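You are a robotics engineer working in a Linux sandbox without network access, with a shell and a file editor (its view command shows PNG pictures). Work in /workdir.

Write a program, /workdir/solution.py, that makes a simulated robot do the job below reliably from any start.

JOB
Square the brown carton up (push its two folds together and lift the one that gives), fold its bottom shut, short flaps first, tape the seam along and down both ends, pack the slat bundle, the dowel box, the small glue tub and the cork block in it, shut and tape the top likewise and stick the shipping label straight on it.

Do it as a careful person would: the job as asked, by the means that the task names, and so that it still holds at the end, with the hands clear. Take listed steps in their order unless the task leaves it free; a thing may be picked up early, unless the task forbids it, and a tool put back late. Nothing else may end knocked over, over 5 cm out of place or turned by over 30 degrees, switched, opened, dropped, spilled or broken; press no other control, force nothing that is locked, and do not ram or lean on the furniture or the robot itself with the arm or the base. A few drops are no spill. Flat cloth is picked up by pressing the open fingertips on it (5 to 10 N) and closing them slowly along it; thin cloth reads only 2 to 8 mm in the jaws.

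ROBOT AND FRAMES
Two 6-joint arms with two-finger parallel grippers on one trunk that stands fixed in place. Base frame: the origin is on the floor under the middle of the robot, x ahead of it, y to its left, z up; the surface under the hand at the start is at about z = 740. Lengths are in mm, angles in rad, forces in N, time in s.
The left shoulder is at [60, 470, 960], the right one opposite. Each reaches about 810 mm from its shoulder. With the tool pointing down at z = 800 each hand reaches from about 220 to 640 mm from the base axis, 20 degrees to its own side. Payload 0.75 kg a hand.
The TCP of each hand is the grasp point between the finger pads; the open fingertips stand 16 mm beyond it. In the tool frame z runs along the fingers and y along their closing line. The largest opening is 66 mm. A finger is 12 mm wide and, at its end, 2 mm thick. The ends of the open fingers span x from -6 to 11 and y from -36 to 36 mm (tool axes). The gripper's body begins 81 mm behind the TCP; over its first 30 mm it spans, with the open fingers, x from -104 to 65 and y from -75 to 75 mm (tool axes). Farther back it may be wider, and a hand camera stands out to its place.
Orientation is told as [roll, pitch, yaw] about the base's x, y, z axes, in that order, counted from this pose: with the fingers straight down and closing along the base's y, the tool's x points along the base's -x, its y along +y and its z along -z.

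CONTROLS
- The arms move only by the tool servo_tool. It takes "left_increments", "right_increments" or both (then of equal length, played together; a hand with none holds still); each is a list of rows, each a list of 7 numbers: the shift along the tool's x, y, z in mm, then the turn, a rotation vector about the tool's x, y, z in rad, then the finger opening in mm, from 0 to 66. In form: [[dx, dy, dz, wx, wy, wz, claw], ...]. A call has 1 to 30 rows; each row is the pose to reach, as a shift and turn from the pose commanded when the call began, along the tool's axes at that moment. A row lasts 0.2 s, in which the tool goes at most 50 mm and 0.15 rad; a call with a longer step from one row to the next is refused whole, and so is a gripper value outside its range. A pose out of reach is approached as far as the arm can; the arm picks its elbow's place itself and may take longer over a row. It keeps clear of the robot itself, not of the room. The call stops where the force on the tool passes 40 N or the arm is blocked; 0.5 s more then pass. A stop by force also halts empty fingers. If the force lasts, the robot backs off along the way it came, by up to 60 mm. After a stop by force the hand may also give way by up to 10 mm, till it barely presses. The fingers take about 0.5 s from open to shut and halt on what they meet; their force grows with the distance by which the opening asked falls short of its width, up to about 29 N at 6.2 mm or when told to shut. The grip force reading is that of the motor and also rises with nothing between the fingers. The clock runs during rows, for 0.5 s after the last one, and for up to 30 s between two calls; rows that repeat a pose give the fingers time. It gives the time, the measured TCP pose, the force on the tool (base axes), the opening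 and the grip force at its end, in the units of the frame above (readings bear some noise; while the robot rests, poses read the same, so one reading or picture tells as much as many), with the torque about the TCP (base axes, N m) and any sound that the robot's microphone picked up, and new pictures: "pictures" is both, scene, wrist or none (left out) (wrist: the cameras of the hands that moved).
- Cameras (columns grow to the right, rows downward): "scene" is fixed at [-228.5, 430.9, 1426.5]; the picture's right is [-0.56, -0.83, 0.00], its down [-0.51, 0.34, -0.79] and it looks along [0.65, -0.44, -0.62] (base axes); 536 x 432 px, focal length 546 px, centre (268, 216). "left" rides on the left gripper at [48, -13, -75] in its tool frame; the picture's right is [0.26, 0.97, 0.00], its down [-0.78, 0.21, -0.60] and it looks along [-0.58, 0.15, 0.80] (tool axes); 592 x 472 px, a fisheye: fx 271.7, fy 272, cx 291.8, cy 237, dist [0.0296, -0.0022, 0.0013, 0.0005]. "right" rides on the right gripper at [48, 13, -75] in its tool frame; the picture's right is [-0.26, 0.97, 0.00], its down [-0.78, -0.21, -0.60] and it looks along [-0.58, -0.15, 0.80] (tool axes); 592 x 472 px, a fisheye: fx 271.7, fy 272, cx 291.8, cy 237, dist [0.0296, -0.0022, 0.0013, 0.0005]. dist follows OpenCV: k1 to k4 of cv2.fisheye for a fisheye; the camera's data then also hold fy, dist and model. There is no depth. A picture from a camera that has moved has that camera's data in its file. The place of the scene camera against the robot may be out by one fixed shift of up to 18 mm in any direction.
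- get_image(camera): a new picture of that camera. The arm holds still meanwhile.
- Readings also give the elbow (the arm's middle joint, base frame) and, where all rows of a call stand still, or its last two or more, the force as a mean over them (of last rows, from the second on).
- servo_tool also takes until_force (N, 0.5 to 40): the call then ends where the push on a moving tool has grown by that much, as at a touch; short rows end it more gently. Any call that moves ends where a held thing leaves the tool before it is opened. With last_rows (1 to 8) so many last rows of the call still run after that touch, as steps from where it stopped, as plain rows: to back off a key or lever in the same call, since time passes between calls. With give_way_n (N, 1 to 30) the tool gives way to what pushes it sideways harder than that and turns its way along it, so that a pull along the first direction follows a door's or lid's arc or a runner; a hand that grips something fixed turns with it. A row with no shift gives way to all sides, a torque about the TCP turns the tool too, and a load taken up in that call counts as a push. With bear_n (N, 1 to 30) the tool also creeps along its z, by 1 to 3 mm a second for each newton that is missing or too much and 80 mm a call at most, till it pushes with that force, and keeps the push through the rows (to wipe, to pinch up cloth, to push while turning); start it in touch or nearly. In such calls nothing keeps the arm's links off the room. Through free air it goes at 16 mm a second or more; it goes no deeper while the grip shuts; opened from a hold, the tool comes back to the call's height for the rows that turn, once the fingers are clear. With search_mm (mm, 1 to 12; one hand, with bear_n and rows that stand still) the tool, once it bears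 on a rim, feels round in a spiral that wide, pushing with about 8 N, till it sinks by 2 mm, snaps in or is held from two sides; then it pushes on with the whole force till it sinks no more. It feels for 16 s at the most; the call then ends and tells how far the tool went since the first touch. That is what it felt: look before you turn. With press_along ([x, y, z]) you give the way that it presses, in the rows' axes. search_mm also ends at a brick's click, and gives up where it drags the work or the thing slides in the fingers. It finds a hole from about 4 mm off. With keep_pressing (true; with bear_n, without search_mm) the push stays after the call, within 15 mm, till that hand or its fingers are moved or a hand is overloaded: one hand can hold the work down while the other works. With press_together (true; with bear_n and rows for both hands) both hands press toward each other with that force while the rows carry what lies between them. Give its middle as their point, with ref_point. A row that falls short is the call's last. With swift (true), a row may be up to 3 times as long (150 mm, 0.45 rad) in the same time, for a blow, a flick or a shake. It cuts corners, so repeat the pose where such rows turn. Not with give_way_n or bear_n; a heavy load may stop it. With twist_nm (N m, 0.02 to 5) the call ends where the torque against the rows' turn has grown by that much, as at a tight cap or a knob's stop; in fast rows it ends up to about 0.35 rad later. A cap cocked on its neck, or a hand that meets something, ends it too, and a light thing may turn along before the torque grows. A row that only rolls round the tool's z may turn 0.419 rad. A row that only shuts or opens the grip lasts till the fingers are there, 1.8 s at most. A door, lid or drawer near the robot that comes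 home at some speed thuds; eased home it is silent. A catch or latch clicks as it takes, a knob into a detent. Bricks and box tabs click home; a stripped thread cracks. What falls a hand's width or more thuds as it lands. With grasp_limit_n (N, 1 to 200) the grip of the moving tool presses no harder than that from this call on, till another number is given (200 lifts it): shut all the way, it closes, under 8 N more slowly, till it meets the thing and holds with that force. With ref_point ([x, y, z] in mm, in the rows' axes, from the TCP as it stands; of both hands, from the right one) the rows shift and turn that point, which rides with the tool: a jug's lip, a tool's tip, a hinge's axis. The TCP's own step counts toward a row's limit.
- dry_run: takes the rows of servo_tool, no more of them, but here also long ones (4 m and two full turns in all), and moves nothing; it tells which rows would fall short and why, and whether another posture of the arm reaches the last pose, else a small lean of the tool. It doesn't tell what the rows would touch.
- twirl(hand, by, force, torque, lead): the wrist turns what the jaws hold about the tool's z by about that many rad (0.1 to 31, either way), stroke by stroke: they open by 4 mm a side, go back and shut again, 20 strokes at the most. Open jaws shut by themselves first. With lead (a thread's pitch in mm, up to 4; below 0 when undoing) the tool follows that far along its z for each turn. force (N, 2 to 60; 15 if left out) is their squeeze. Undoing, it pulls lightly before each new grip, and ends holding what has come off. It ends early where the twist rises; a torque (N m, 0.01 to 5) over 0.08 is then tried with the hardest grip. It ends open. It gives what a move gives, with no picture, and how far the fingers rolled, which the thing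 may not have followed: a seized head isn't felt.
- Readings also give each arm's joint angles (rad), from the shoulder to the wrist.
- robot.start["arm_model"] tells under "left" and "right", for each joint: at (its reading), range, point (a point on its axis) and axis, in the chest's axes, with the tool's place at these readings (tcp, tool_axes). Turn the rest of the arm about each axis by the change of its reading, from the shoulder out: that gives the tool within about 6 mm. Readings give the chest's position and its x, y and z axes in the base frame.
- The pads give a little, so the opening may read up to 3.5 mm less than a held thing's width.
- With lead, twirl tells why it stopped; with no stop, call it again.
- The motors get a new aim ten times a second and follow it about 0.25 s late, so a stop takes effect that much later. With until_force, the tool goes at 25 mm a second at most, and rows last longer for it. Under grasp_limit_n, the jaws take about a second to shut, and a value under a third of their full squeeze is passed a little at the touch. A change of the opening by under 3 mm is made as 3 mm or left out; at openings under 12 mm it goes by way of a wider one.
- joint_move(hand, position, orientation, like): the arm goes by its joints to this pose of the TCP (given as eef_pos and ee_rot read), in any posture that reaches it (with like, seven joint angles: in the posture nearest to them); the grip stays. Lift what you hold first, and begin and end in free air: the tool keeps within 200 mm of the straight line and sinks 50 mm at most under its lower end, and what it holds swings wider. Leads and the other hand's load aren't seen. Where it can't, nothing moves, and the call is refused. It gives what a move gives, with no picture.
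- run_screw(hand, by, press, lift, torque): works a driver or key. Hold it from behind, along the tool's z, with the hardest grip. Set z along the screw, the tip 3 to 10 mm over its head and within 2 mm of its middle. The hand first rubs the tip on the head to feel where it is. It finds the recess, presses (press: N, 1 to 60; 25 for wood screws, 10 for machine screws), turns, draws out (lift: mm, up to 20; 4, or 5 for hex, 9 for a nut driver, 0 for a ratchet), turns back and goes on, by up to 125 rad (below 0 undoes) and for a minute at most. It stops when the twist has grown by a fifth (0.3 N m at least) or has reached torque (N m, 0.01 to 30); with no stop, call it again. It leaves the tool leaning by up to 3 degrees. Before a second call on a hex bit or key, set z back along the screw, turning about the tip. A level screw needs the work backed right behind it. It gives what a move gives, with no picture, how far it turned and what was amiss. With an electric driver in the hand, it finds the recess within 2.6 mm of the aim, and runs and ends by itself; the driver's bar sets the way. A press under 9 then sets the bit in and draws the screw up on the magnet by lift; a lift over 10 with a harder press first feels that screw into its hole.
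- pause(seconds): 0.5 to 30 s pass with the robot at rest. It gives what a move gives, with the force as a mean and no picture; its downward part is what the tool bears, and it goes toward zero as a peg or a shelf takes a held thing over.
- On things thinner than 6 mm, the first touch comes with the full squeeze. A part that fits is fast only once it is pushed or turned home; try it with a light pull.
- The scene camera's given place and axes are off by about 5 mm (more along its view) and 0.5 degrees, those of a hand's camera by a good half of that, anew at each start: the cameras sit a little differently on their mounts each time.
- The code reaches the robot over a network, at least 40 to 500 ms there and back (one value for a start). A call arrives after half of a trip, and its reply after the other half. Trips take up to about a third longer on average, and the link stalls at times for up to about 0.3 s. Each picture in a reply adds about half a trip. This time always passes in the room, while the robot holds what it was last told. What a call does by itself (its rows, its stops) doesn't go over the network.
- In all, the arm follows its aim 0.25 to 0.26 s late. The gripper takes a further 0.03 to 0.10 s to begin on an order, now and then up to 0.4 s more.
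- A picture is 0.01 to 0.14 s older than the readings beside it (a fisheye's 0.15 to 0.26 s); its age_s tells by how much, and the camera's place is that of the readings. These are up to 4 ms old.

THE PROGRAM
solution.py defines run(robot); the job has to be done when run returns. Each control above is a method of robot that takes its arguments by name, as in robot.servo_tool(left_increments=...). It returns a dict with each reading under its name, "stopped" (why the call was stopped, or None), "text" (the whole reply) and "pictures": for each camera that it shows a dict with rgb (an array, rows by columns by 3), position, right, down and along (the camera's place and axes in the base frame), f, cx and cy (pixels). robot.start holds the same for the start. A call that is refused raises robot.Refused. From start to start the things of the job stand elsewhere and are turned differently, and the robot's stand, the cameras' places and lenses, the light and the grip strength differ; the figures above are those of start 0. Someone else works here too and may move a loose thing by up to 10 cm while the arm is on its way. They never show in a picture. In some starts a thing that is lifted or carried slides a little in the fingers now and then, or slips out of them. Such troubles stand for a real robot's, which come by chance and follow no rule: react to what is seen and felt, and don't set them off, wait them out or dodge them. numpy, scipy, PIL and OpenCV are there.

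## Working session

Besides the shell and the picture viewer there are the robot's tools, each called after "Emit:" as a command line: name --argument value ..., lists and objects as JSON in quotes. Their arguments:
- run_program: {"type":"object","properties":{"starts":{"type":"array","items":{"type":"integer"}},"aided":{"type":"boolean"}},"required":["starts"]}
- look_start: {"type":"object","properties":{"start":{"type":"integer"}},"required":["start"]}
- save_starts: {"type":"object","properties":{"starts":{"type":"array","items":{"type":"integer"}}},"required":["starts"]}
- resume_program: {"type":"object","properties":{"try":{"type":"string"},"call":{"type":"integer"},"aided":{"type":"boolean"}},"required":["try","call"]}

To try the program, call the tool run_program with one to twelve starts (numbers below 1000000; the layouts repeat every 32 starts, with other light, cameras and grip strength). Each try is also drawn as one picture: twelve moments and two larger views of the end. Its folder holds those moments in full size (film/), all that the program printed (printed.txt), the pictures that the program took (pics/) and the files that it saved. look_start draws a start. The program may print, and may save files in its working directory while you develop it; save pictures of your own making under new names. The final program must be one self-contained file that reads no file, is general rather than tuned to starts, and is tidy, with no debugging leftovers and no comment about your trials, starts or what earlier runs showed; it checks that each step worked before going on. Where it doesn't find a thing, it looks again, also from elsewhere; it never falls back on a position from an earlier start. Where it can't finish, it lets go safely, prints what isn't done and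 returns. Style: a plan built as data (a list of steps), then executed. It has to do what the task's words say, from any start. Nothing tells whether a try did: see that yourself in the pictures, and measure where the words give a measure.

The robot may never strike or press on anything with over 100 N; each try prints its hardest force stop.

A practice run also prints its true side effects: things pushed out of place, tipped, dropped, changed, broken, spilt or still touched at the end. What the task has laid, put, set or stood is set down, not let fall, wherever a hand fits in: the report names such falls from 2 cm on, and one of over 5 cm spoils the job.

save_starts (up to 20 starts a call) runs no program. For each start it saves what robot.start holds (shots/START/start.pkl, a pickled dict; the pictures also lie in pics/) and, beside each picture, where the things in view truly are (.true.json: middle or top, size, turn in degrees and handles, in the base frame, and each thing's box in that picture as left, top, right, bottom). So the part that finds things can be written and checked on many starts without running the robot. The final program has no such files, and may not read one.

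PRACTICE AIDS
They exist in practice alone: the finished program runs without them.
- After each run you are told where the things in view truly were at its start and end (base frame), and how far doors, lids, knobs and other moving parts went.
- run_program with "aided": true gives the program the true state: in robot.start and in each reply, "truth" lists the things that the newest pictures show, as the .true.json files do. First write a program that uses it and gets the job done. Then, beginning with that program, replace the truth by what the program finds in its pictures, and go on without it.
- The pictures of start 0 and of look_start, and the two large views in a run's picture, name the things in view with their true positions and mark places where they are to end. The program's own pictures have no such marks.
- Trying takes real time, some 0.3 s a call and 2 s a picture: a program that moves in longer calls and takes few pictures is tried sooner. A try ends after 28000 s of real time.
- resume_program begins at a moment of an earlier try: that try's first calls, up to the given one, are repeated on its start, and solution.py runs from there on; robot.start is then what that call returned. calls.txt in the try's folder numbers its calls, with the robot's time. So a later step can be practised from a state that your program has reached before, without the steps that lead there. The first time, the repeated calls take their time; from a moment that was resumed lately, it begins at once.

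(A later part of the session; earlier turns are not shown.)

```bash
cd /workdir; cat src/g_sight.py src/j_main.py
```

```text
# ---------------------------------------------------------------- seeing

# Log ratios of red to green and of green to blue in per cent, counted from those of the table. The robot is grey.
TINTS = dict(grey=(-8, -11), slate=(-20, -23), blue=(-36, -40), green=(-50, 14), mint=(-29, -3), table=(0, 0),
             tan=(5, 16), orange=(20, 48), red=(58, 0))
COLOURS = [*TINTS, "white"]
CARD = "tan orange"
TABLE_AREA = (490, 0), (340, 720)

# The height of each thing's middle over the table, and the boxes that it shows. A flat square stands for a disc.
LOOKS = dict(
    leaflet=(4, [("white", (15, 0, 0), (30, 420, 0))]),
    carton=(0, [(CARD, (0, -75, 5), (241, 370, 10))]),
    gun=(29, [("red", (-88, -17, 0), (129, 20, 26)), ("red", (35, 8, 27), (74, 74, 0)),
              ("orange red", (35, 8, 24), (110, 110, 0))]),
    feeder=(75, [("white", (0, 0, 0), (76, 114, 0)), ("slate blue white", (0, 26, -38), (120, 118, 74))]),
    slat=(15, [("blue slate", (0, 0, 0), (42, 46, 30)), ("tan orange white blue slate", (0, 0, 0), (140, 46, 30))]),
    dowel=(17, [("green mint", (0, 0, 0), (85, 52, 34))]),
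    tub=(17, [("red", (0, 0, 17), (55, 55, 0))]),
    cork=(14, [(CARD, (0, 0, 0), (90, 50, 28))]),
    label=(0, [("white", (0, 0, 0), (76, 114, 0))]))

# Places along and above the carton's middle that the tape has to cover, with the least contrast that it shows there.
TAPE_TRACK = np.array([(117, 14, 14), (117, 33, 14), *((x, 50, 32) for x in np.linspace(93, -93, 7)),
                       (-117, 33, 14), (-117, 14, 14)])


def shades_of(view):
    """For each pixel its two tints and its log brightness, in per cent."""
    red, green, blue = cv2.split(100 * np.log(cv2.GaussianBlur(view.rgb.astype(np.float32), (0, 0), 0.6) + 6))
    return cv2.merge([red - green, green - blue, green])


def sample(image, uv, how=cv2.INTER_LINEAR):
    values = cv2.remap(image, uv.reshape(len(uv), -1, 2).astype(np.float32), None, how)
    return values.reshape(uv.shape[:-1] + image.shape[2:])


def ground_grid(middle, half, pitch):
    xs, ys = (np.arange(m - h, m + h, pitch) for m, h in zip(middle, half))
    return np.stack(np.meshgrid(xs, ys, TABLE, indexing="ij"), -1)[:, :, 0]


def table_tint(views, points):
    shades = np.array([sample(shades_of(view), view.project(points)) for view in views])
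    return np.median(shades[shades[..., 2] > np.percentile(shades[..., 2], 95) - 45], 0)[:2]


def classify(view, tint):
    """Gives each pixel of the view the number of its colour."""
    view.shades = shades_of(view)
    tints = cv2.GaussianBlur(view.shades[..., :2], (0, 0), 0.8) - tint
    view.colours = np.argmin([((tints - t) ** 2).sum(2) for t in np.float32([*TINTS.values()])], 0).astype(np.uint8)
    view.colours[(view.colours < 2) & (view.shades[..., 2] > 505.0 + 25 * view.colours)] = COLOURS.index("white")
    view.colours[view.shades[..., 2] + view.shades[..., 0] < 350] = COLOURS.index("grey")
    return view


def near_edge(views):
    """How far ahead of the robot the table begins; the floor before it is darker."""
    grid = ground_grid((310, -30), (110, 250), 4)
    light = np.hstack([sample(view.shades, view.project(grid))[..., 2] for view in views])
    shown = np.hstack([sample(view.colours, view.project(grid), cv2.INTER_NEAREST) > 0 for view in views])
    dark = shown & (light < np.median(light[-5:][shown[-5:]]) - 50)
    return grid[np.argmax(np.cumsum(2 * dark.sum(1) - shown.sum(1))), 0, 0]


def among(colours, names):
    return np.array([colour in names.split() for colour in COLOURS])[colours]


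def colour_map(views, grid, names, screens=()):
    """For each point the share of the views that show one of these colours; near and steep views count most."""
    votes, total, screens = 0, 0, Solids(screens)
    for view in views:
        colours, sight = sample(view.colours, view.project(grid), cv2.INTER_NEAREST), view.eye - grid
        shown = (colours > 0) & ~screens.hide(grid.reshape(-1, 3), view.eye).reshape(colours.shape)
        weight = shown * (300 * sight[..., 2] / norm(sight) ** 2) ** 4
        votes, total = votes + weight * among(colours, names), total + weight
    return np.float32(votes / (total + 1e-4))


def search(views, looks, near=None, turns=(), screens=(), pitch=4.0):
    """The likeliest poses of a thing: anywhere on the table, or near a pose and turned from it by one of these."""
    height, parts = looks
    if near is None:
        grid, yaws = ground_grid(*TABLE_AREA, pitch), np.arange(-180, 180, 7.5)
    else:
        grid, yaws = ground_grid(near[:2, 3], (130 + parts[0][2][0],) * 2, pitch), heading(near[:, 0]) + turns
    scores = np.zeros((len(yaws), *grid.shape[:2]))
    for names, centre, size in parts:
        seen = colour_map(views, grid + (height + centre[2] + size[2] / 2) * Z, names, screens)
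        span = pitch * ((norm(vec(*centre[:2])) + norm(vec(*size[:2])) / 2 + 24) // pitch)
        around = ground_grid((pitch / 2, pitch / 2), (span + pitch / 2,) * 2, pitch)
        for score, yaw in zip(scores, yaws):
            local = (around @ rot(Z, yaw) - centre)[..., :2]
            out = norm(local) - size[0] / 2 if size[0] == size[1] else (abs(local) - vec(*size[:2]) / 2).max(2)
            inside, rim = out < 0, (out >= 0) & (out < 16)
            score += cv2.filter2D(seen, -1, inside / inside.sum() - rim / rim.sum(), borderType=cv2.BORDER_REPLICATE)
    for _ in range(3):
        k, i, j = np.unravel_index(scores.argmax(), scores.shape)
        if scores[k, i, j] > 0.12 * len(parts):
            yield planar(*grid[i, j, :2], yaws[k], TABLE + height)
        scores[:, norm(grid - grid[i, j]) < 40] = -1


def edge_pieces(size):
    """Pairs of points that cut the edges of a box, or the rim of a disc, into short pieces."""
    if size[0] == size[1]:
        lines = [np.array([size[0] / 2 * vec(cosd(a), sind(a), 0) for a in range(0, 361, 15)])]
    else:
        corners = np.unique(CORNERS * size, axis=0)
        lines = [np.linspace(a, b, int(np.sqrt(norm(a - b))))
                 for a, b in itertools.combinations(corners, 2) if (a != b).sum() == 1 and norm(a - b) > 12]
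    return np.concatenate([np.stack([line[:-1], line[1:]], 1) for line in lines])


def visible(view, points, solids):
    return view.frames(points) & ~solids.hide(points, view.eye) & (view.past_robot(points) > -8)


def find_edges(view, pieces, inner, names, blur):
    """Looks across the pieces for edges that have one of these colours on their inner side.

    Gives for each piece the direction across it, how far off its edge is, how sure that is and whether it is in view.
    """
    middles, ends = pieces.mean(1), view.project(pieces)
    across = unit(np.cross(pieces[:, 1] - pieces[:, 0], middles - view.eye))
    across *= np.where(((middles - inner) * across).sum(1) < 0, -1, 1)[:, None]
    stride = view.project(middles + across) - view.project(middles)
    step = np.maximum(0.9 / np.maximum(norm(stride), 0.01), blur / 4)[:, None]
    offsets = np.arange(-13, 14) * step
    uv = np.linspace(ends[:, 0], ends[:, 1], 5, axis=1)[:, None] + (offsets[..., None] * stride[:, None])[:, :, None]
    shades, colours = sample(view.shades, uv), sample(view.colours, uv, cv2.INTER_NEAREST)
    contrast = norm(np.median(shades[:, 2:] - shades[:, :-2], 2) * (1.5, 2, 1))
    before, peak, after = contrast[:, 1:-3], contrast[:, 2:-2], contrast[:, 3:-1]
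    offsets = offsets[:, 3:-3] + step * (after - before) / np.maximum(4 * peak - 2 * before - 2 * after, 1e-3)
    weights = (peak >= np.maximum(before, after)) * peak ** 4 / (peak ** 4 + 10.0 ** 4)
    open_view = (colours > 0) | (view.past_robot(middles) > 10)[:, None, None]
    weights *= among(colours[:, :-6], names).mean(2) * (0.15 + 0.85 * open_view[:, 6:].mean(2))
    weights *= np.exp(-0.5 * offsets ** 2 / (blur ** 2 + step ** 2))
    sure = weights.sum(1)
    shown = open_view[:, 9:18].mean((1, 2)) > 0.7
    return across / np.hypot(blur, step), (weights * offsets).sum(1) / (sure + 1e-6) / np.hypot(blur, step[:, 0]), sure, shown


def fit(views, model, spread, names, screens, blurs, start=0.0):
    """Moves the boxes that model(x) gives onto the edges in the views; x is expected within spread of zero.

    Gives a score, the share of the edges that were found, and x.
    """
    x, boxes = spread * 0 + start, model(spread * 0)
    local = [edge_pieces(size) for _, size in boxes]
    owner, local = np.repeat(range(len(boxes)), list(map(len, local))), np.concatenate(local)

    def place(x):
        boxes = model(x)
        T = np.array([T for T, _ in boxes])[owner]
        return local @ T[:, :3, :3].transpose(0, 2, 1) + T[:, None, :3, 3], T[:, :3, 3], boxes

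    for n, blur in enumerate(blurs):
        pieces, inner, boxes = place(x)
        middles, solids = pieces.mean(1), Solids([*boxes, *screens])
        if n % 4 == 0:
            motion = np.stack([place(x + e)[0].mean(1) - middles for e in np.eye(len(x))], -1)
        A, b, found, missed = np.diag(spread ** -2.0), -x / spread ** 2, 0, 0
        for view in views:
            k = visible(view, middles, solids)
            if k.any():
                across, off, sure, shown = find_edges(view, pieces[k], inner[k], names, blur)
                J = np.einsum("ni,nij->nj", across, motion[k])
                JW = J.T * sure / (sure + 0.3)
                A, b = A + JW @ J, b + JW @ off
                found, missed = found + np.minimum(sure, 1)[shown].sum(), missed + np.maximum(1 - sure, 0)[shown].sum()
        x = x + 1.2 * np.linalg.solve(A, b)
    return found - missed / 2 - 2 * np.log1p((x / spread) ** 2).sum(), found / (found + missed + 8), x


def colour_misses(views, boxes, names, screens):
    """For each box, how many of its points are seen neither white nor in its own colours, and how many at all."""
    counts, screens = np.zeros((2, len(boxes))), Solids(screens)
    for i, ((T, size), own) in enumerate(zip(boxes, names)):
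        shares = [(0.3,) if side == min(size) else (-0.33, 0, 0.33) for side in size]
        points = apply(T, size * list(itertools.product(*shares)))
        for view in views:
            colours = sample(view.colours, view.project(points), cv2.INTER_NEAREST)
            colours = colours[((colours > 0) | (view.past_robot(points) > 10)) & visible(view, points, screens)]
            counts[:, i] += (~among(colours, own + " white")).sum(), len(colours)
    return counts


def card_covered(views, carton):
    """By how many small squares the card outweighs all else that is seen within the carton's outline."""
    solids, middle, balance = Solids(carton.boxes()), carton.T[:3, 3], 0
    square = ground_grid((0, 0), (230, 230), 7).reshape(-1, 3) * (X + Y)
    for view in views:
        points = apply(pose(middle, axes(view.eye - middle, x=X)), square)
        colours = sample(view.colours, view.project(points), cv2.INTER_NEAREST)
        within = solids.hide(3 * points - 2 * view.eye, view.eye) & view.frames(points) & (colours > 0)
        balance += (2 * among(colours[within], CARD) - 1).sum()
    return balance


def best(fits):
    return max(fits, key=lambda result: result[0], default=(0, 0, None))


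def fit_thing(views, name, T, spread, screens=()):
    """The score, the share of edges found and the pose of the thing's best match near T."""
    def model(x):
        return [(T @ nudge(x) @ shift(*middle), vec(*size)) for _, middle, size in LOOKS[name][1]]

    names = [own for own, _, _ in LOOKS[name][1]]
    score, share, x = fit(views, model, spread, " ".join(names), screens, (6, 5, 4, 3, 2, 1.5, 1.2, 1.2))
    steep = [view for view in views if unit(view.eye - T[:3, 3]) @ T[:3, 2] > 0.55]
    wrong, seen = colour_misses(steep, model(x), names, screens)
    likely = (wrong < 0.7 * seen + 1).all()
    return score - 100 * (not likely), share * likely, T @ nudge(x)


def fit_carton(views, carton, spread, screens=()):
    """Likewise for the carton; the spread is that of its place (3), attitude (3), corner and upper flaps (4)."""
    def varied(x):
        T = shift(carton.T[:3, 3]) @ nudge(x) @ pose(R=carton.T[:3, :3])
        return Carton(T, carton.corner + x[6], carton.flaps + np.r_[x[7:], np.zeros(4)])

    def fits(starts, blurs):
        for start in starts:
            score, share, x = fit(views, lambda x: varied(x).boxes(), spread, CARD, screens, blurs, start)
            wrong, _ = colour_misses(views, varied(x).boxes(), itertools.repeat(CARD), screens)
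            yield score - 2 * wrong.sum() + card_covered(views, varied(x)), share, x

    coarse, fine, each = (9, 7, 5, 4, 3, 2, 1.5, 1.5), (5, 3, 2, 1.5), np.eye(len(spread))
    match = best(fits([0], coarse))
    for i in np.flatnonzero(spread[:7] > 5):
        if match[1] < 0.55:
            match = best([match, *fits([match[2] + k * spread * each[i] for k in (-1.2, 1.2)], coarse)])
    for i in 7 + np.flatnonzero(spread[7:] > 5):
        changes = np.linspace(0, 90, 6) - carton.flaps[i - 7]
        starts = [match[2] + (change - match[2][i]) * each[i] for change in changes if abs(change) < 2.5 * spread[i]]
        match = best([match, *fits(starts, fine)])
    return *match[:2], varied(match[2])


def tape_contrast(views, carton):
    """For each place of the tape's track, how much more orange it is than the card on either side of it."""
    points = apply(carton.T, [[(x, y, z) for y in (-54, -44, 44, 54, -10, 0, 10)] for x, z, _ in TAPE_TRACK])
    contrast, solids = np.zeros(len(points)), Solids(carton.boxes())
    for view in views:
        uv = view.project(points)
        orange, shown = sample(view.shades, uv)[..., :2].sum(2), sample(view.colours, uv, cv2.INTER_NEAREST) > 0
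        shown &= visible(view, points.reshape(-1, 3), solids).reshape(shown.shape)
        for i in np.flatnonzero(shown[:, :4].any(1) & shown[:, 4:].any(1)):
            card, tape = (np.median(orange[i, side][shown[i, side]]) for side in (slice(4), slice(4, 7)))
            contrast[i] = max(contrast[i], tape - card)
    return contrast


# ---------------------------------------------------------------- plan

SHUTTING = [put_back, slide_to_work, fold_short_flaps, tuck_front_flap, fold_front_flap, fold_back_flap, tape_seam,
            put_back, check_tape]
PLAN = [
    ("find the things", [survey]),
    ("make room for the carton", [put_back, make_room]),
    ("square the carton up", [swivel, square_up, keep_room, stand_up]),
    ("shut and tape the bottom", SHUTTING),
    ("turn the carton over", [keep_room, park, turn_over, park]),
    ("pack the slat bundle", [partial(pack, name="slat")]),
    ("pack the dowel box", [partial(pack, name="dowel")]),
    ("pack the glue tub", [partial(pack, name="tub")]),
    ("pack the cork block", [partial(pack, name="cork")]),
    ("shut and tape the top", SHUTTING),
    ("stick the label on", [park, take_label, tack_label]),
    ("press the label on", [press_label]),
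    ("tidy up", [park, return_gun, park]),
]
TRIES = 4


def let_go_of_all(job):
    """Takes the hands off the work; what they still hold stays in them."""
    robot = job.robot
    for arm in robot.arms:
        if arm in job.held and arm.width < GRIP_WIDTHS.get(job.held[arm][0], 0) - 10:
            name = job.let_go(arm, 66.0)
            job.things[name] = upright(job.things[name], TABLE + LOOKS[name][0])
    robot.move({arm: [0 * Z] for arm in robot.arms})
    for arm in robot.arms:
        if arm not in job.held:
            if arm.load[0] or arm.opening:
                arm.load = (0.0, 0 * Z)
                robot.go(arm, max(arm.opening, 32.0), hold=2)
            withdraw(robot, arm, 50)
        withdraw(robot, arm, 80, Z)


def start_afresh(job):
    """After a mishap, takes the hands away and finds out how the carton and the other things are now."""
    let_go_of_all(job)
    if job.carton:
        park(job)
        for arm in job.robot.arms:
            watch(job, arm, job.carton.T[:3, 3], 380)
        sprung = [job.carton.folded(*angles) for angles in ((0,), (60,), (87, 14, 16), (85, 12, 52), (88, 52, 52))]
        job.observe(*job.mishaps or [job.carton, *sprung], corner=8)
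        views = job.glance(*job.robot.arms)
        for name in set(job.things) - {"leaflet"}:
            job.spot(name, views)


def succeeds(job, title, steps):
    try:
        for step in steps:
            step(job)
    except Failure as failure:
        print(f"Trying to {title}: {failure}.")
        return False
    return True


def run(robot):
    job = Job(robot)
    for n, (title, steps) in enumerate(PLAN):
        if not any(succeeds(job, title, [start_afresh] * (attempt > 0) + steps) for attempt in range(TRIES)):
            succeeds(job, "let go", [let_go_of_all, put_back])
            print("Not done:", "; ".join(title for title, _ in PLAN[n:]))
            return
```

```bash
cd /workdir; sed -n 1,400p src/i_steps.py
```

```text
# ---------------------------------------------------------------- steps

WORK_PLACE = planar(392, -65, -33)
PACK_PLACE = planar(388, 28, -26)
SURVEY = [(0.77, -0.03, 1.59, -0.14, 0.86, 0.88), (1.37, -0.2, 2.03, -1.02, 1.28, -1.73),
          (-0.17, 0.7, 0.85, 0.93, 1.87, -1.22), (-0.09, 0.35, 1.66, 1.17, 1.0, -1.04),
          (-0.44, -0.2, 2.4, 1.33, 1.08, -1.23), (-0.15, 0.55, 1.68, 1.53, 1.42, 1.19),
          (0.7, 0.15, 1.98, 1.29, -0.57, 2.6), (0.45, 0.1, 2.22, -1.01, -0.53, 2.23),
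          (0.6, 0.45, 1.1, 0, 1.4, 0.6), (0.85, 0.3, 1.3, 0, 1.6, 0.85), (0, 0.45, 1.1, 0, 1.45, 0),
          (0, 0.1, 1.55, 0, 1.55, 0)]

# For each item: its place along the carton and toward its front, the height of what lies below, the grip's offset.
SLOTS = dict(slat=(-42, 0, 0, 36), dowel=(42, 26, 0, 10), tub=(-42, 36, 30, 0), cork=(42, 26, 34, 10))


def survey(job):
    """Looks around from many postures, which shows both how the arms truly stand and where the things are."""
    robot, views = job.robot, []
    for arm in robot.arms:
        robot.jump(arm, HOME)
    for aside in (0, 0.15, -0.15):
        for posture in (*SURVEY, HOME):
            robot.swing({arm: [posture + aside * vec(0, 0, 0, 0, 0, 4)] for arm in robot.arms}, hold=3)
            views += [job.look(arm) for arm in robot.arms]
        views.append(job.look())
        if calibrate(robot, views) > 150 and job.find_all(views):
            return
        views.clear()
    raise Failure("not all things are to be seen")


def reach(job, options, cartons=(), without=None, enough=20.0, least=-2.0):
    """Chooses a path for each arm and takes the hands to their first waypoints; gives the numbers of the paths."""
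    robot = job.robot
    idle = [arm for arm in robot.arms if arm not in options]
    scenes = [job.scene(carton, without) for carton in cartons or [job.carton]]
    margin, picks = choose(options, scenes, *idle, enough=enough)
    print("  pick", round(margin, 1), *[f"{a.name[0]}{v[0]}" for a, v in (picks or {}).items()])  #dev
    if margin < float(os.environ.get('EX', -2)): explain(options, scenes, *idle)  #dev
    require(margin > least, "the hands cannot get there")
    for arm, (number, postures) in picks.items():
        opening = options[arm][number][0][1]
        if opening < arm.opening:
            robot.go(arm, opening)
        travel(robot, arm, postures[0], job.scene())
        if opening > arm.opening:
            robot.go(arm, opening)
    robot.settle(*picks, within=3)
    return {arm: number for arm, (number, _) in picks.items()}


def enter(job, arm, paths, **how):
    """Takes one hand to the start of the best of these paths, and gives that path."""
    return paths[reach(job, {arm: paths}, **how)[arm]]


def approach(job, ways, **how):
    """Takes the hands to the carton, looks at it again and gives their paths for where it is now.

    For a carton, ways gives the paths that are open to each arm and the states that it goes through.
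    """
    for _ in range(4):
        planned = job.carton
        numbers = reach(job, *ways(planned), **how)
        if near(job.observe().T, planned.T):
            options = ways(job.carton)[0]
            return {arm: options[arm][number] for arm, number in numbers.items()}
    raise Failure("the carton does not stay in its place")


def margin_of(job, options, cartons=(None,), without=None, enough=20.0):
    return choose(options, [job.scene(carton, without) for carton in cartons], enough=enough)[0]


def near(A, B, distance=14, angle=5):
    return max(gap(A, B) / vec(distance, angle)) < 1


def park(job, *arms):
    for arm in arms or job.robot.arms:
        if abs(arm.q - HOME).max() > 0.1:
            travel(job.robot, arm, HOME, job.scene())


def part(paths, first, last=None):
    return {arm: path[first:last] for arm, path in paths.items()}


def withdraw(robot, arm, distance=60, way=None):
    """Ends a push and draws the hand back, or the given way, as far as the arm easily can."""
    way = -arm.aim[:3, 2] if way is None else way
    poses = (shift(d * way) @ arm.aim for d in np.linspace(distance, 8, 8))
    robot.go(arm, 0 * Z, next((T for T in poses if continued(arm, arm.q, T) is not None), arm.aim), step=15, hold=1)


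def watch(job, arm, target, distance=330, side=None):
    """Points the hand's camera at the target from this side, or else from the shoulder's, if the arm can."""
    paths = watch_paths(arm, target, distance, arm.shoulder - target if side is None else side)
    if arm not in job.held and choose({arm: paths}, [job.scene()], job.robot.other(arm))[0] > 10:
        enter(job, arm, paths)
        job.robot.go(arm, arm.aim)


def locate(job, arm, name):
    """Where a thing is now; if it is not seen at once, the hand goes to look for it."""
    last = job.things[name][:3, 3]
    for n, target in enumerate([None, last, *(last + rot(Z, a) @ (120 * X) for a in (0, 120, 240))]):
        if n:
            watch(job, arm, target)
        if job.spot(name, job.glance(arm), anywhere=n > 1):
            return job.things[name]
    raise Failure(f"the {name} is not to be seen")


def off_edge(job, way):
    """The shift along this way that keeps the work clear of the table's edge."""
    return shift(np.clip(job.edge - 306, 0, 36) * way)


def at_work(job, height=HEIGHT / 2 + FLAP):
    return off_edge(job, X - 0.6 * Y) @ shift(0, 0, TABLE + height) @ WORK_PLACE


def at_packing(job):
    T = off_edge(job, (X + Y) / 2) @ shift(0, 0, TABLE + HEIGHT / 2 + 2) @ PACK_PLACE
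    return Carton(T, 90, [0] * 4 + [90] * 4)


def work_room(job):
    """Balls that fill the room on the table in which the carton is going to stand."""
    balls = box_balls(vec(LENGTH + 14, WIDTH + 14, 40))
    return np.concatenate([placed(upright(T, TABLE + 20), balls) for T in (at_work(job), at_packing(job).T)])


def free_spot(job, name, taken, middle, yaws, rating):
    """A pose for the thing on the table, away from all else and from the taken balls, that is rated well."""
    T, balls = job.things[name], balls_of(name, np.eye(4))
    solids, spots = Solids([job.carton.hull(), *job.boxes(name)]), []
    for x, y, _ in ground_grid(middle, (160, 240), 25).reshape(-1, 3):
        if x > max(335, job.edge + 40) and cv2.pointPolygonTest(job.ground, (x, y), True) > 25:
            for spot in (planar(x, y, yaw, T[2, 3]) for yaw in yaws):
                room = min(solids.distance(placed(spot, balls)), Solids(boxes_of(name, spot)).distance(taken), 45)
                spots.append((room - norm(vec(x, y) - middle) / 12, room, spot))
    rated = ((min(room - 15, rating(spot)), spot) for _, room, spot in sorted(spots, key=lambda s: -s[0])[:50])
    margin, spot = max(rated, key=lambda r: r[0], default=(-np.inf, None))
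    print('  spot', name, round(margin, 1), spot is not None and (spot[:2, 3].round(), round(heading(spot[:, 0]))))  #dev
    require(margin > -10, f"there is no free spot for the {name}")
    return spot


def move_item(job, name, taken):
    """Puts an item where it is out of the way and can be taken the way it is packed."""
    arm = job.robot.left
    T = locate(job, arm, name)

    def margin(T, lean, askew):
        return margin_of(job, {arm: grasp_paths(name, T, lean, askew)}, without=name, enough=8) - askew / 4

    lean, askew = max(itertools.product((35, 43, 50, 24, 12), (0, 13, 19, 26)), key=lambda style: margin(T, *style))
    print('  style', lean, askew)  #dev
    spot = free_spot(job, name, taken, (470, 380), range(0, 180, 45),
                     lambda T: min(margin(T, lean, 0), packing_margin(job, name, T, 0)))
    pick(job, arm, name, lambda T: grasp_paths(name, T, lean, askew), top_hold(name, lean))
    set_down(job, arm, grasp_paths(name, shift(0, 0, 2) @ spot, lean, 0))
    locate(job, arm, name)


def packing_margin(job, name, T, askew):
    paths = grasp_paths(name, T, PACK_LEAN, askew, SLOTS[name][3])
    return margin_of(job, {job.robot.left: paths}, [at_packing(job)], name, enough=8)


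def in_the_way(job, name, balls, margin):
    return name in job.things and Solids(boxes_of(name, job.things[name])).distance(balls) < margin


def keep_room(job):
    """Looks whether an item has come to lie where the carton is going to stand, and moves it away."""
    views = job.glance(*job.robot.arms)
    for name in SIZES:
        if job.spot(name, views) and in_the_way(job, name, work_room(job), 2):
            move_item(job, name, work_room(job))


def make_room(job):
    """Moves what lies where the carton is going to stand, or where the hands must get at its folds."""
    right = job.robot.right
    grounds = [swivelled(ground_of(job.carton), share) for share in (0, 0.5, 1)]
    hands = [hand_balls(*on_fold(T, 2, (0, 0), 10)[:2]) for T in grounds for on_fold in (on_low_fold, on_high_fold)]
    sweeps = [placed(T @ shift(0, -67, 10), box_balls(vec(241, 370, 24))) for T in grounds if not near(T, grounds[0])]
    taken = np.concatenate([work_room(job) + (0, 0, 0, 12), *hands, *sweeps])
    leaning = hand_balls(*on_low_fold(grounds[-1], 90, (0, 0), up=-10)[:2])

    def gun_margin(T):
        return min(margin_of(job, {right: gun_paths(T)}, [carton], "gun", 10) for carton in (job.carton, Carton(at_work(job), 90)))

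    for name in SIZES:
        if in_the_way(job, name, taken, 8):
            move_item(job, name, np.r_[taken, leaning])
    if in_the_way(job, "gun", taken, 8) or gun_margin(job.things["gun"]) < 5:
        before_label = placed(job.things["feeder"], np.array([(0, -130, 0, 40)]))
        spot = free_spot(job, "gun", np.r_[taken, before_label], (540, -350), range(-45, 46, 15), gun_margin)
        take_gun(job)
        set_down(job, right, gun_paths(spot))
        locate(job, right, "gun")
    park(job)


def squeeze(job, force):
    inward = ground_of(job.carton)[:3, 1]
    job.robot.move(dict(zip(job.robot.arms, ([-force * inward - 7 * Z], [force * inward]))), hold=4)


def clamp(job, paths, height):
    """Pushes the folds together, with the right fingertip at this height over the table; tells whether they are held."""
    robot, inward = job.robot, ground_of(job.carton)[:3, 1]
    (left, low), (right, high) = ((arm, paths[arm][1][0]) for arm in robot.arms)
    robot.move({left: [shift(0, 0, 14) @ low], right: [shift(0, 0, 5) @ high]}, step=12, hold=2)
    robot.settle(left, right)
    robot.move({left: [(low, -7 * Z)], right: [(shift(0, 0, -10) @ high, -4 * Z)]}, step=4, hold=4)
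    print('  touch', round(left.now[2, 3] - low[2, 3], 1), round(right.now[2, 3] - high[2, 3] + 9.2, 1))  #dev
    if left.now[2, 3] > low[2, 3] + 5 or right.now[2, 3] > high[2, 3] - 2:
        return False
    level = right.now[2, 3] + height
    start = shift(0, 0, level - high[2, 3]) @ high
    robot.go(right, (start, 0 * Z), shift(16 * inward) @ start, step=5, hold=2)
    for _ in range(3):
        if abs(level - right.now[2, 3]) > 0.4:
            robot.go(right, shift((level - right.now[2, 3]) * Z + inward) @ right.aim, hold=1)
    squeeze(job, 9)
    print('  contact', round(right.now[2, 3] - level, 1), round((right.now - high - left.now + low)[:3, 3] @ inward, 1))  #dev
    return abs(right.now[2, 3] - level - 0.5) < 2.2 and (right.now - high - left.now + low)[:3, 3] @ inward < 27


def swivel(job):
    """Turns the flat carton between both hands if it lies too far askew to be pushed open."""
    robot = job.robot

    def ways(carton):
        grounds = [swivelled(ground_of(carton), share) for share in (0, 0, 0.33, 0.67, 1, 1)]
        return dict(zip(robot.arms, swivel_paths(grounds[1:-1]))), [lying(ground, 2) for ground in grounds]

    for _ in range(3):
        if job.carton.corner > 7 or heading(ground_of(job.carton)[:, 0]) <= 10:
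            return
        paths = approach(job, ways)
        ground = ground_of(job.carton) @ shift(8 * Y)
        turns = [swivelled(ground, share) @ inv(ground) for share in np.linspace(0, clamp(job, paths, 6), 5)]
        robot.move({arm: [(T @ arm.aim, T[:3, :3] @ arm.push) for T in turns] for arm in robot.arms}, step=8, hold=3)
        robot.move({arm: [0 * Z, *(turns[-1] @ T for T, _, _ in paths[arm][1::-1])] for arm in robot.arms}, step=10)
        job.observe(lying(turns[-1] @ ground, 2), lying(ground, 2))


def break_open(job, paths):
    """Pushes the folds together and lifts the right one, which gives only if it is pushed between its two boards."""
    robot, right, ground = job.robot, job.robot.right, ground_of(job.carton) @ shift(8 * Y)
    if clamp(job, paths, 8):
        robot.go(right, shift(0, 0, 24) @ right.aim, step=4, hold=1)
        for force in (18, 23):
            squeeze(job, force - 3)
            squeeze(job, force)
            if job.observe(lying(ground, 12), lying(ground @ turn(X, -4, LENGTH / 2 * Y), 2), corner=3).corner > 7:
                return True
        squeeze(job, 9)
        robot.go(right, shift(0, 0, -22) @ right.aim, step=4)
    robot.move({arm: [0 * Z, paths[arm][1], paths[arm][0]] for arm in robot.arms}, step=10)
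    return False


def square_up(job):
    """Opens the lying carton well past square, since its creases spring back. Meanwhile it slides to the right."""
    robot = job.robot
    left, right = robot.arms
    if job.carton.corner > 75:
        return
    flat = job.carton.corner < 7
    angles = [a for a in (20, 32, 45, 55, 63, 73, 83, 92, 105, 117, 129, 140) if a > job.carton.corner + 5]

    def ways(carton, slide):
        ground = ground_of(carton)
        stages = [(ground, 2 if flat else carton.corner)]
        stages += [(ground @ shift(0, 8 - np.interp(a, (max(angles[0], 63), 92), (0, slide)), 0), a) for a in angles]
        cartons = [lying(*stage) for stage in (stages[0], *stages)]
        cartons += [lying(stages[-1][0], angle) for angle in (120, 104, 104, 95, 88, 84)]
        return dict(zip(robot.arms, squaring_paths(stages))), cartons

    slide = max((130, 170, 90, 210, 50, 0),
                key=lambda slide: margin_of(job, *ways(job.carton, slide)) - abs(slide - 130 * flat) / 20)
    print('  slide', slide)  #dev
    for _ in range(5):
        paths = approach(job, lambda carton: ways(carton, slide))
        end = ground_of(ways(job.carton, slide)[1][-1])
        if not flat:
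            robot.move(part(paths, 0, 2), step=10, hold=2)
            robot.settle(left, right)
        if not flat or break_open(job, paths):
            break
        job.observe(lying(ground_of(job.carton), 2))
    else:
        raise Failure("the fold does not give")
    job.mishaps = [*(lying(end, corner) for corner in (84, 2, 20, 40, 62)), lying(ground_of(job.carton), 2)]
    last = len(paths[left]) - 3
    robot.move(part(paths, 2, last), step=7, hold=2)
    robot.move({left: [0 * Z], right: [-16 * Z + 2 * end[:3, 1]]}, hold=2)
    rel(job, '95', left, right)  #dev
    robot.go(left, *paths[left][last:], step=15)
    robot.go(right, *paths[right][last:-6], step=8, hold=6)
    robot.go(right, *paths[right][-6:], step=7, hold=2)
    require(job.observe(*job.mishaps, corner=7).corner > 75, "the carton springs back")


def stand_up(job):
    """Stands the lying carton on its top flaps at the work place."""
    if job.carton.T[2, 2] < 0.5:
        stages = ((0.15, 70), (0.4, 100), (0.7, 90), (1, 45), (1, 2))
        carry(job, [shift(0, 0, height) @ blend(job.carton.T, at_work(job), t) for t, height in stages], bend=14)


def carry(job, poses, bend=0):
    """Pinches a long flap with the hand that is better placed and takes the carton through these poses."""
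    robot = job.robot

    def ways(carton, arm):
        cartons = [carton.changed(T=T) for T in (carton.T, carton.T, *poses, poses[-1])]
        return {arm: pinch_paths(cartons[1:-1], bend)}, cartons

    arm = max(robot.arms, key=lambda arm: margin_of(job, *ways(job.carton, arm)))
    park(job, robot.other(arm))
    path = approach(job, lambda carton: ways(carton, arm))[arm]
    job.mishaps = [job.carton, job.carton.changed(T=poses[-1])]
    robot.go(arm, path[0], path[1][0], step=15, hold=2)
    robot.go(arm, 0.0, hold=4)
    arm.load = (0.05, 0 * Z)
    robot.go(arm, *path[2:-2], step=14, hold=2)
    grip = inv(job.observe(job.carton.changed(T=poses[-2]), spread=ALOFT).T) @ arm.aim
    robot.go(arm, poses[-2] @ grip, step=10)
    robot.go(arm, poses[-1] @ grip, step=8, hold=2)
    arm.load = (0.0, 0 * Z)
    robot.go(arm, path[-1][1], hold=3)
    withdraw(robot, arm, 70)
    job.observe(job.carton.changed(T=poses[-1]))
    job.mishaps = []


def slide_to_work(job):
    goal = at_work(job, job.carton.T[2, 3] - TABLE)
    if not near(job.carton.T, goal) and not job.carton.trapped:
        carry(job, [blend(job.carton.T, goal, t) for t in (0.5, 1)])
        require(near(job.carton.T, goal, 25, 8), "the carton is not at the work place")


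def fold_short_flaps(job):
    """Creases both short flaps; the right hand stays on the far one."""
    robot, angles = job.robot, np.linspace(0, 93, 9)
    left, right = robot.arms
    if job.carton.trapped:
        return

    def ways(carton):
        carton = carton.changed(corner=90)
        return ({left: short_flap_paths(carton, 3, angles), right: short_flap_paths(carton, 1, angles)},
                [carton.folded(angle) for angle in (0, 0, *angles)])

    paths = approach(job, ways)
    robot.move(paths, step=7)
    robot.call("pause", seconds=15)
    robot.go(left, *paths[left][-2:-5:-1], (paths[left][-5][0], 0 * Z), backed(paths[left][-5], 40), step=10, hold=1)
    carton = job.carton.changed(corner=np.clip(job.carton.corner, 87, 93))
    flaps = job.observe(carton.folded(94, *carton.flaps[[0, 2]], 55), flaps=(3, 25, 3, 25)).flaps
    require(flaps[1] > 75 and flaps[3] > 30, "the short flaps are not folded")


def lever(job, i):
    """Tips a long flap over the short ones with the left hand; gives a function that takes the hand away again."""
    robot, left = job.robot, job.robot.left

    def ways(carton):
        angles = [0] * 7 + [35] * 4 + [20] * 2 + [8] * 4
        return {left: lever_paths(carton, i)}, [carton.folded(90, *(angle, -5)[::1 - i]) for angle in angles]

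    path, hinge = approach(job, ways)[left], job.carton.hinge(i)
    robot.go(left, *path[:-6], step=6, hold=2)

    def leave():
        moved = job.carton.hinge(i) @ inv(hinge)
        robot.go(left, *((moved @ T, *rest) for T, *rest in path[-6:]), step=7)

    return leave


def tuck_front_flap(job):
    """Bends the front flap a little over the far short flap, if the carton's skew lets that rise into its way."""
    if job.carton.corner > 89 and job.carton.flaps[2] < 12 and not job.carton.trapped:
        leave = lever(job, 2)
        job.robot.call("pause", seconds=15)
        job.observe(job.carton.folded(96, job.carton.flaps[0], 38))
        leave()
        job.observe(job.carton.folded(96, job.carton.flaps[0], 13, 68), flaps=(3, 3, 8, 10))
```

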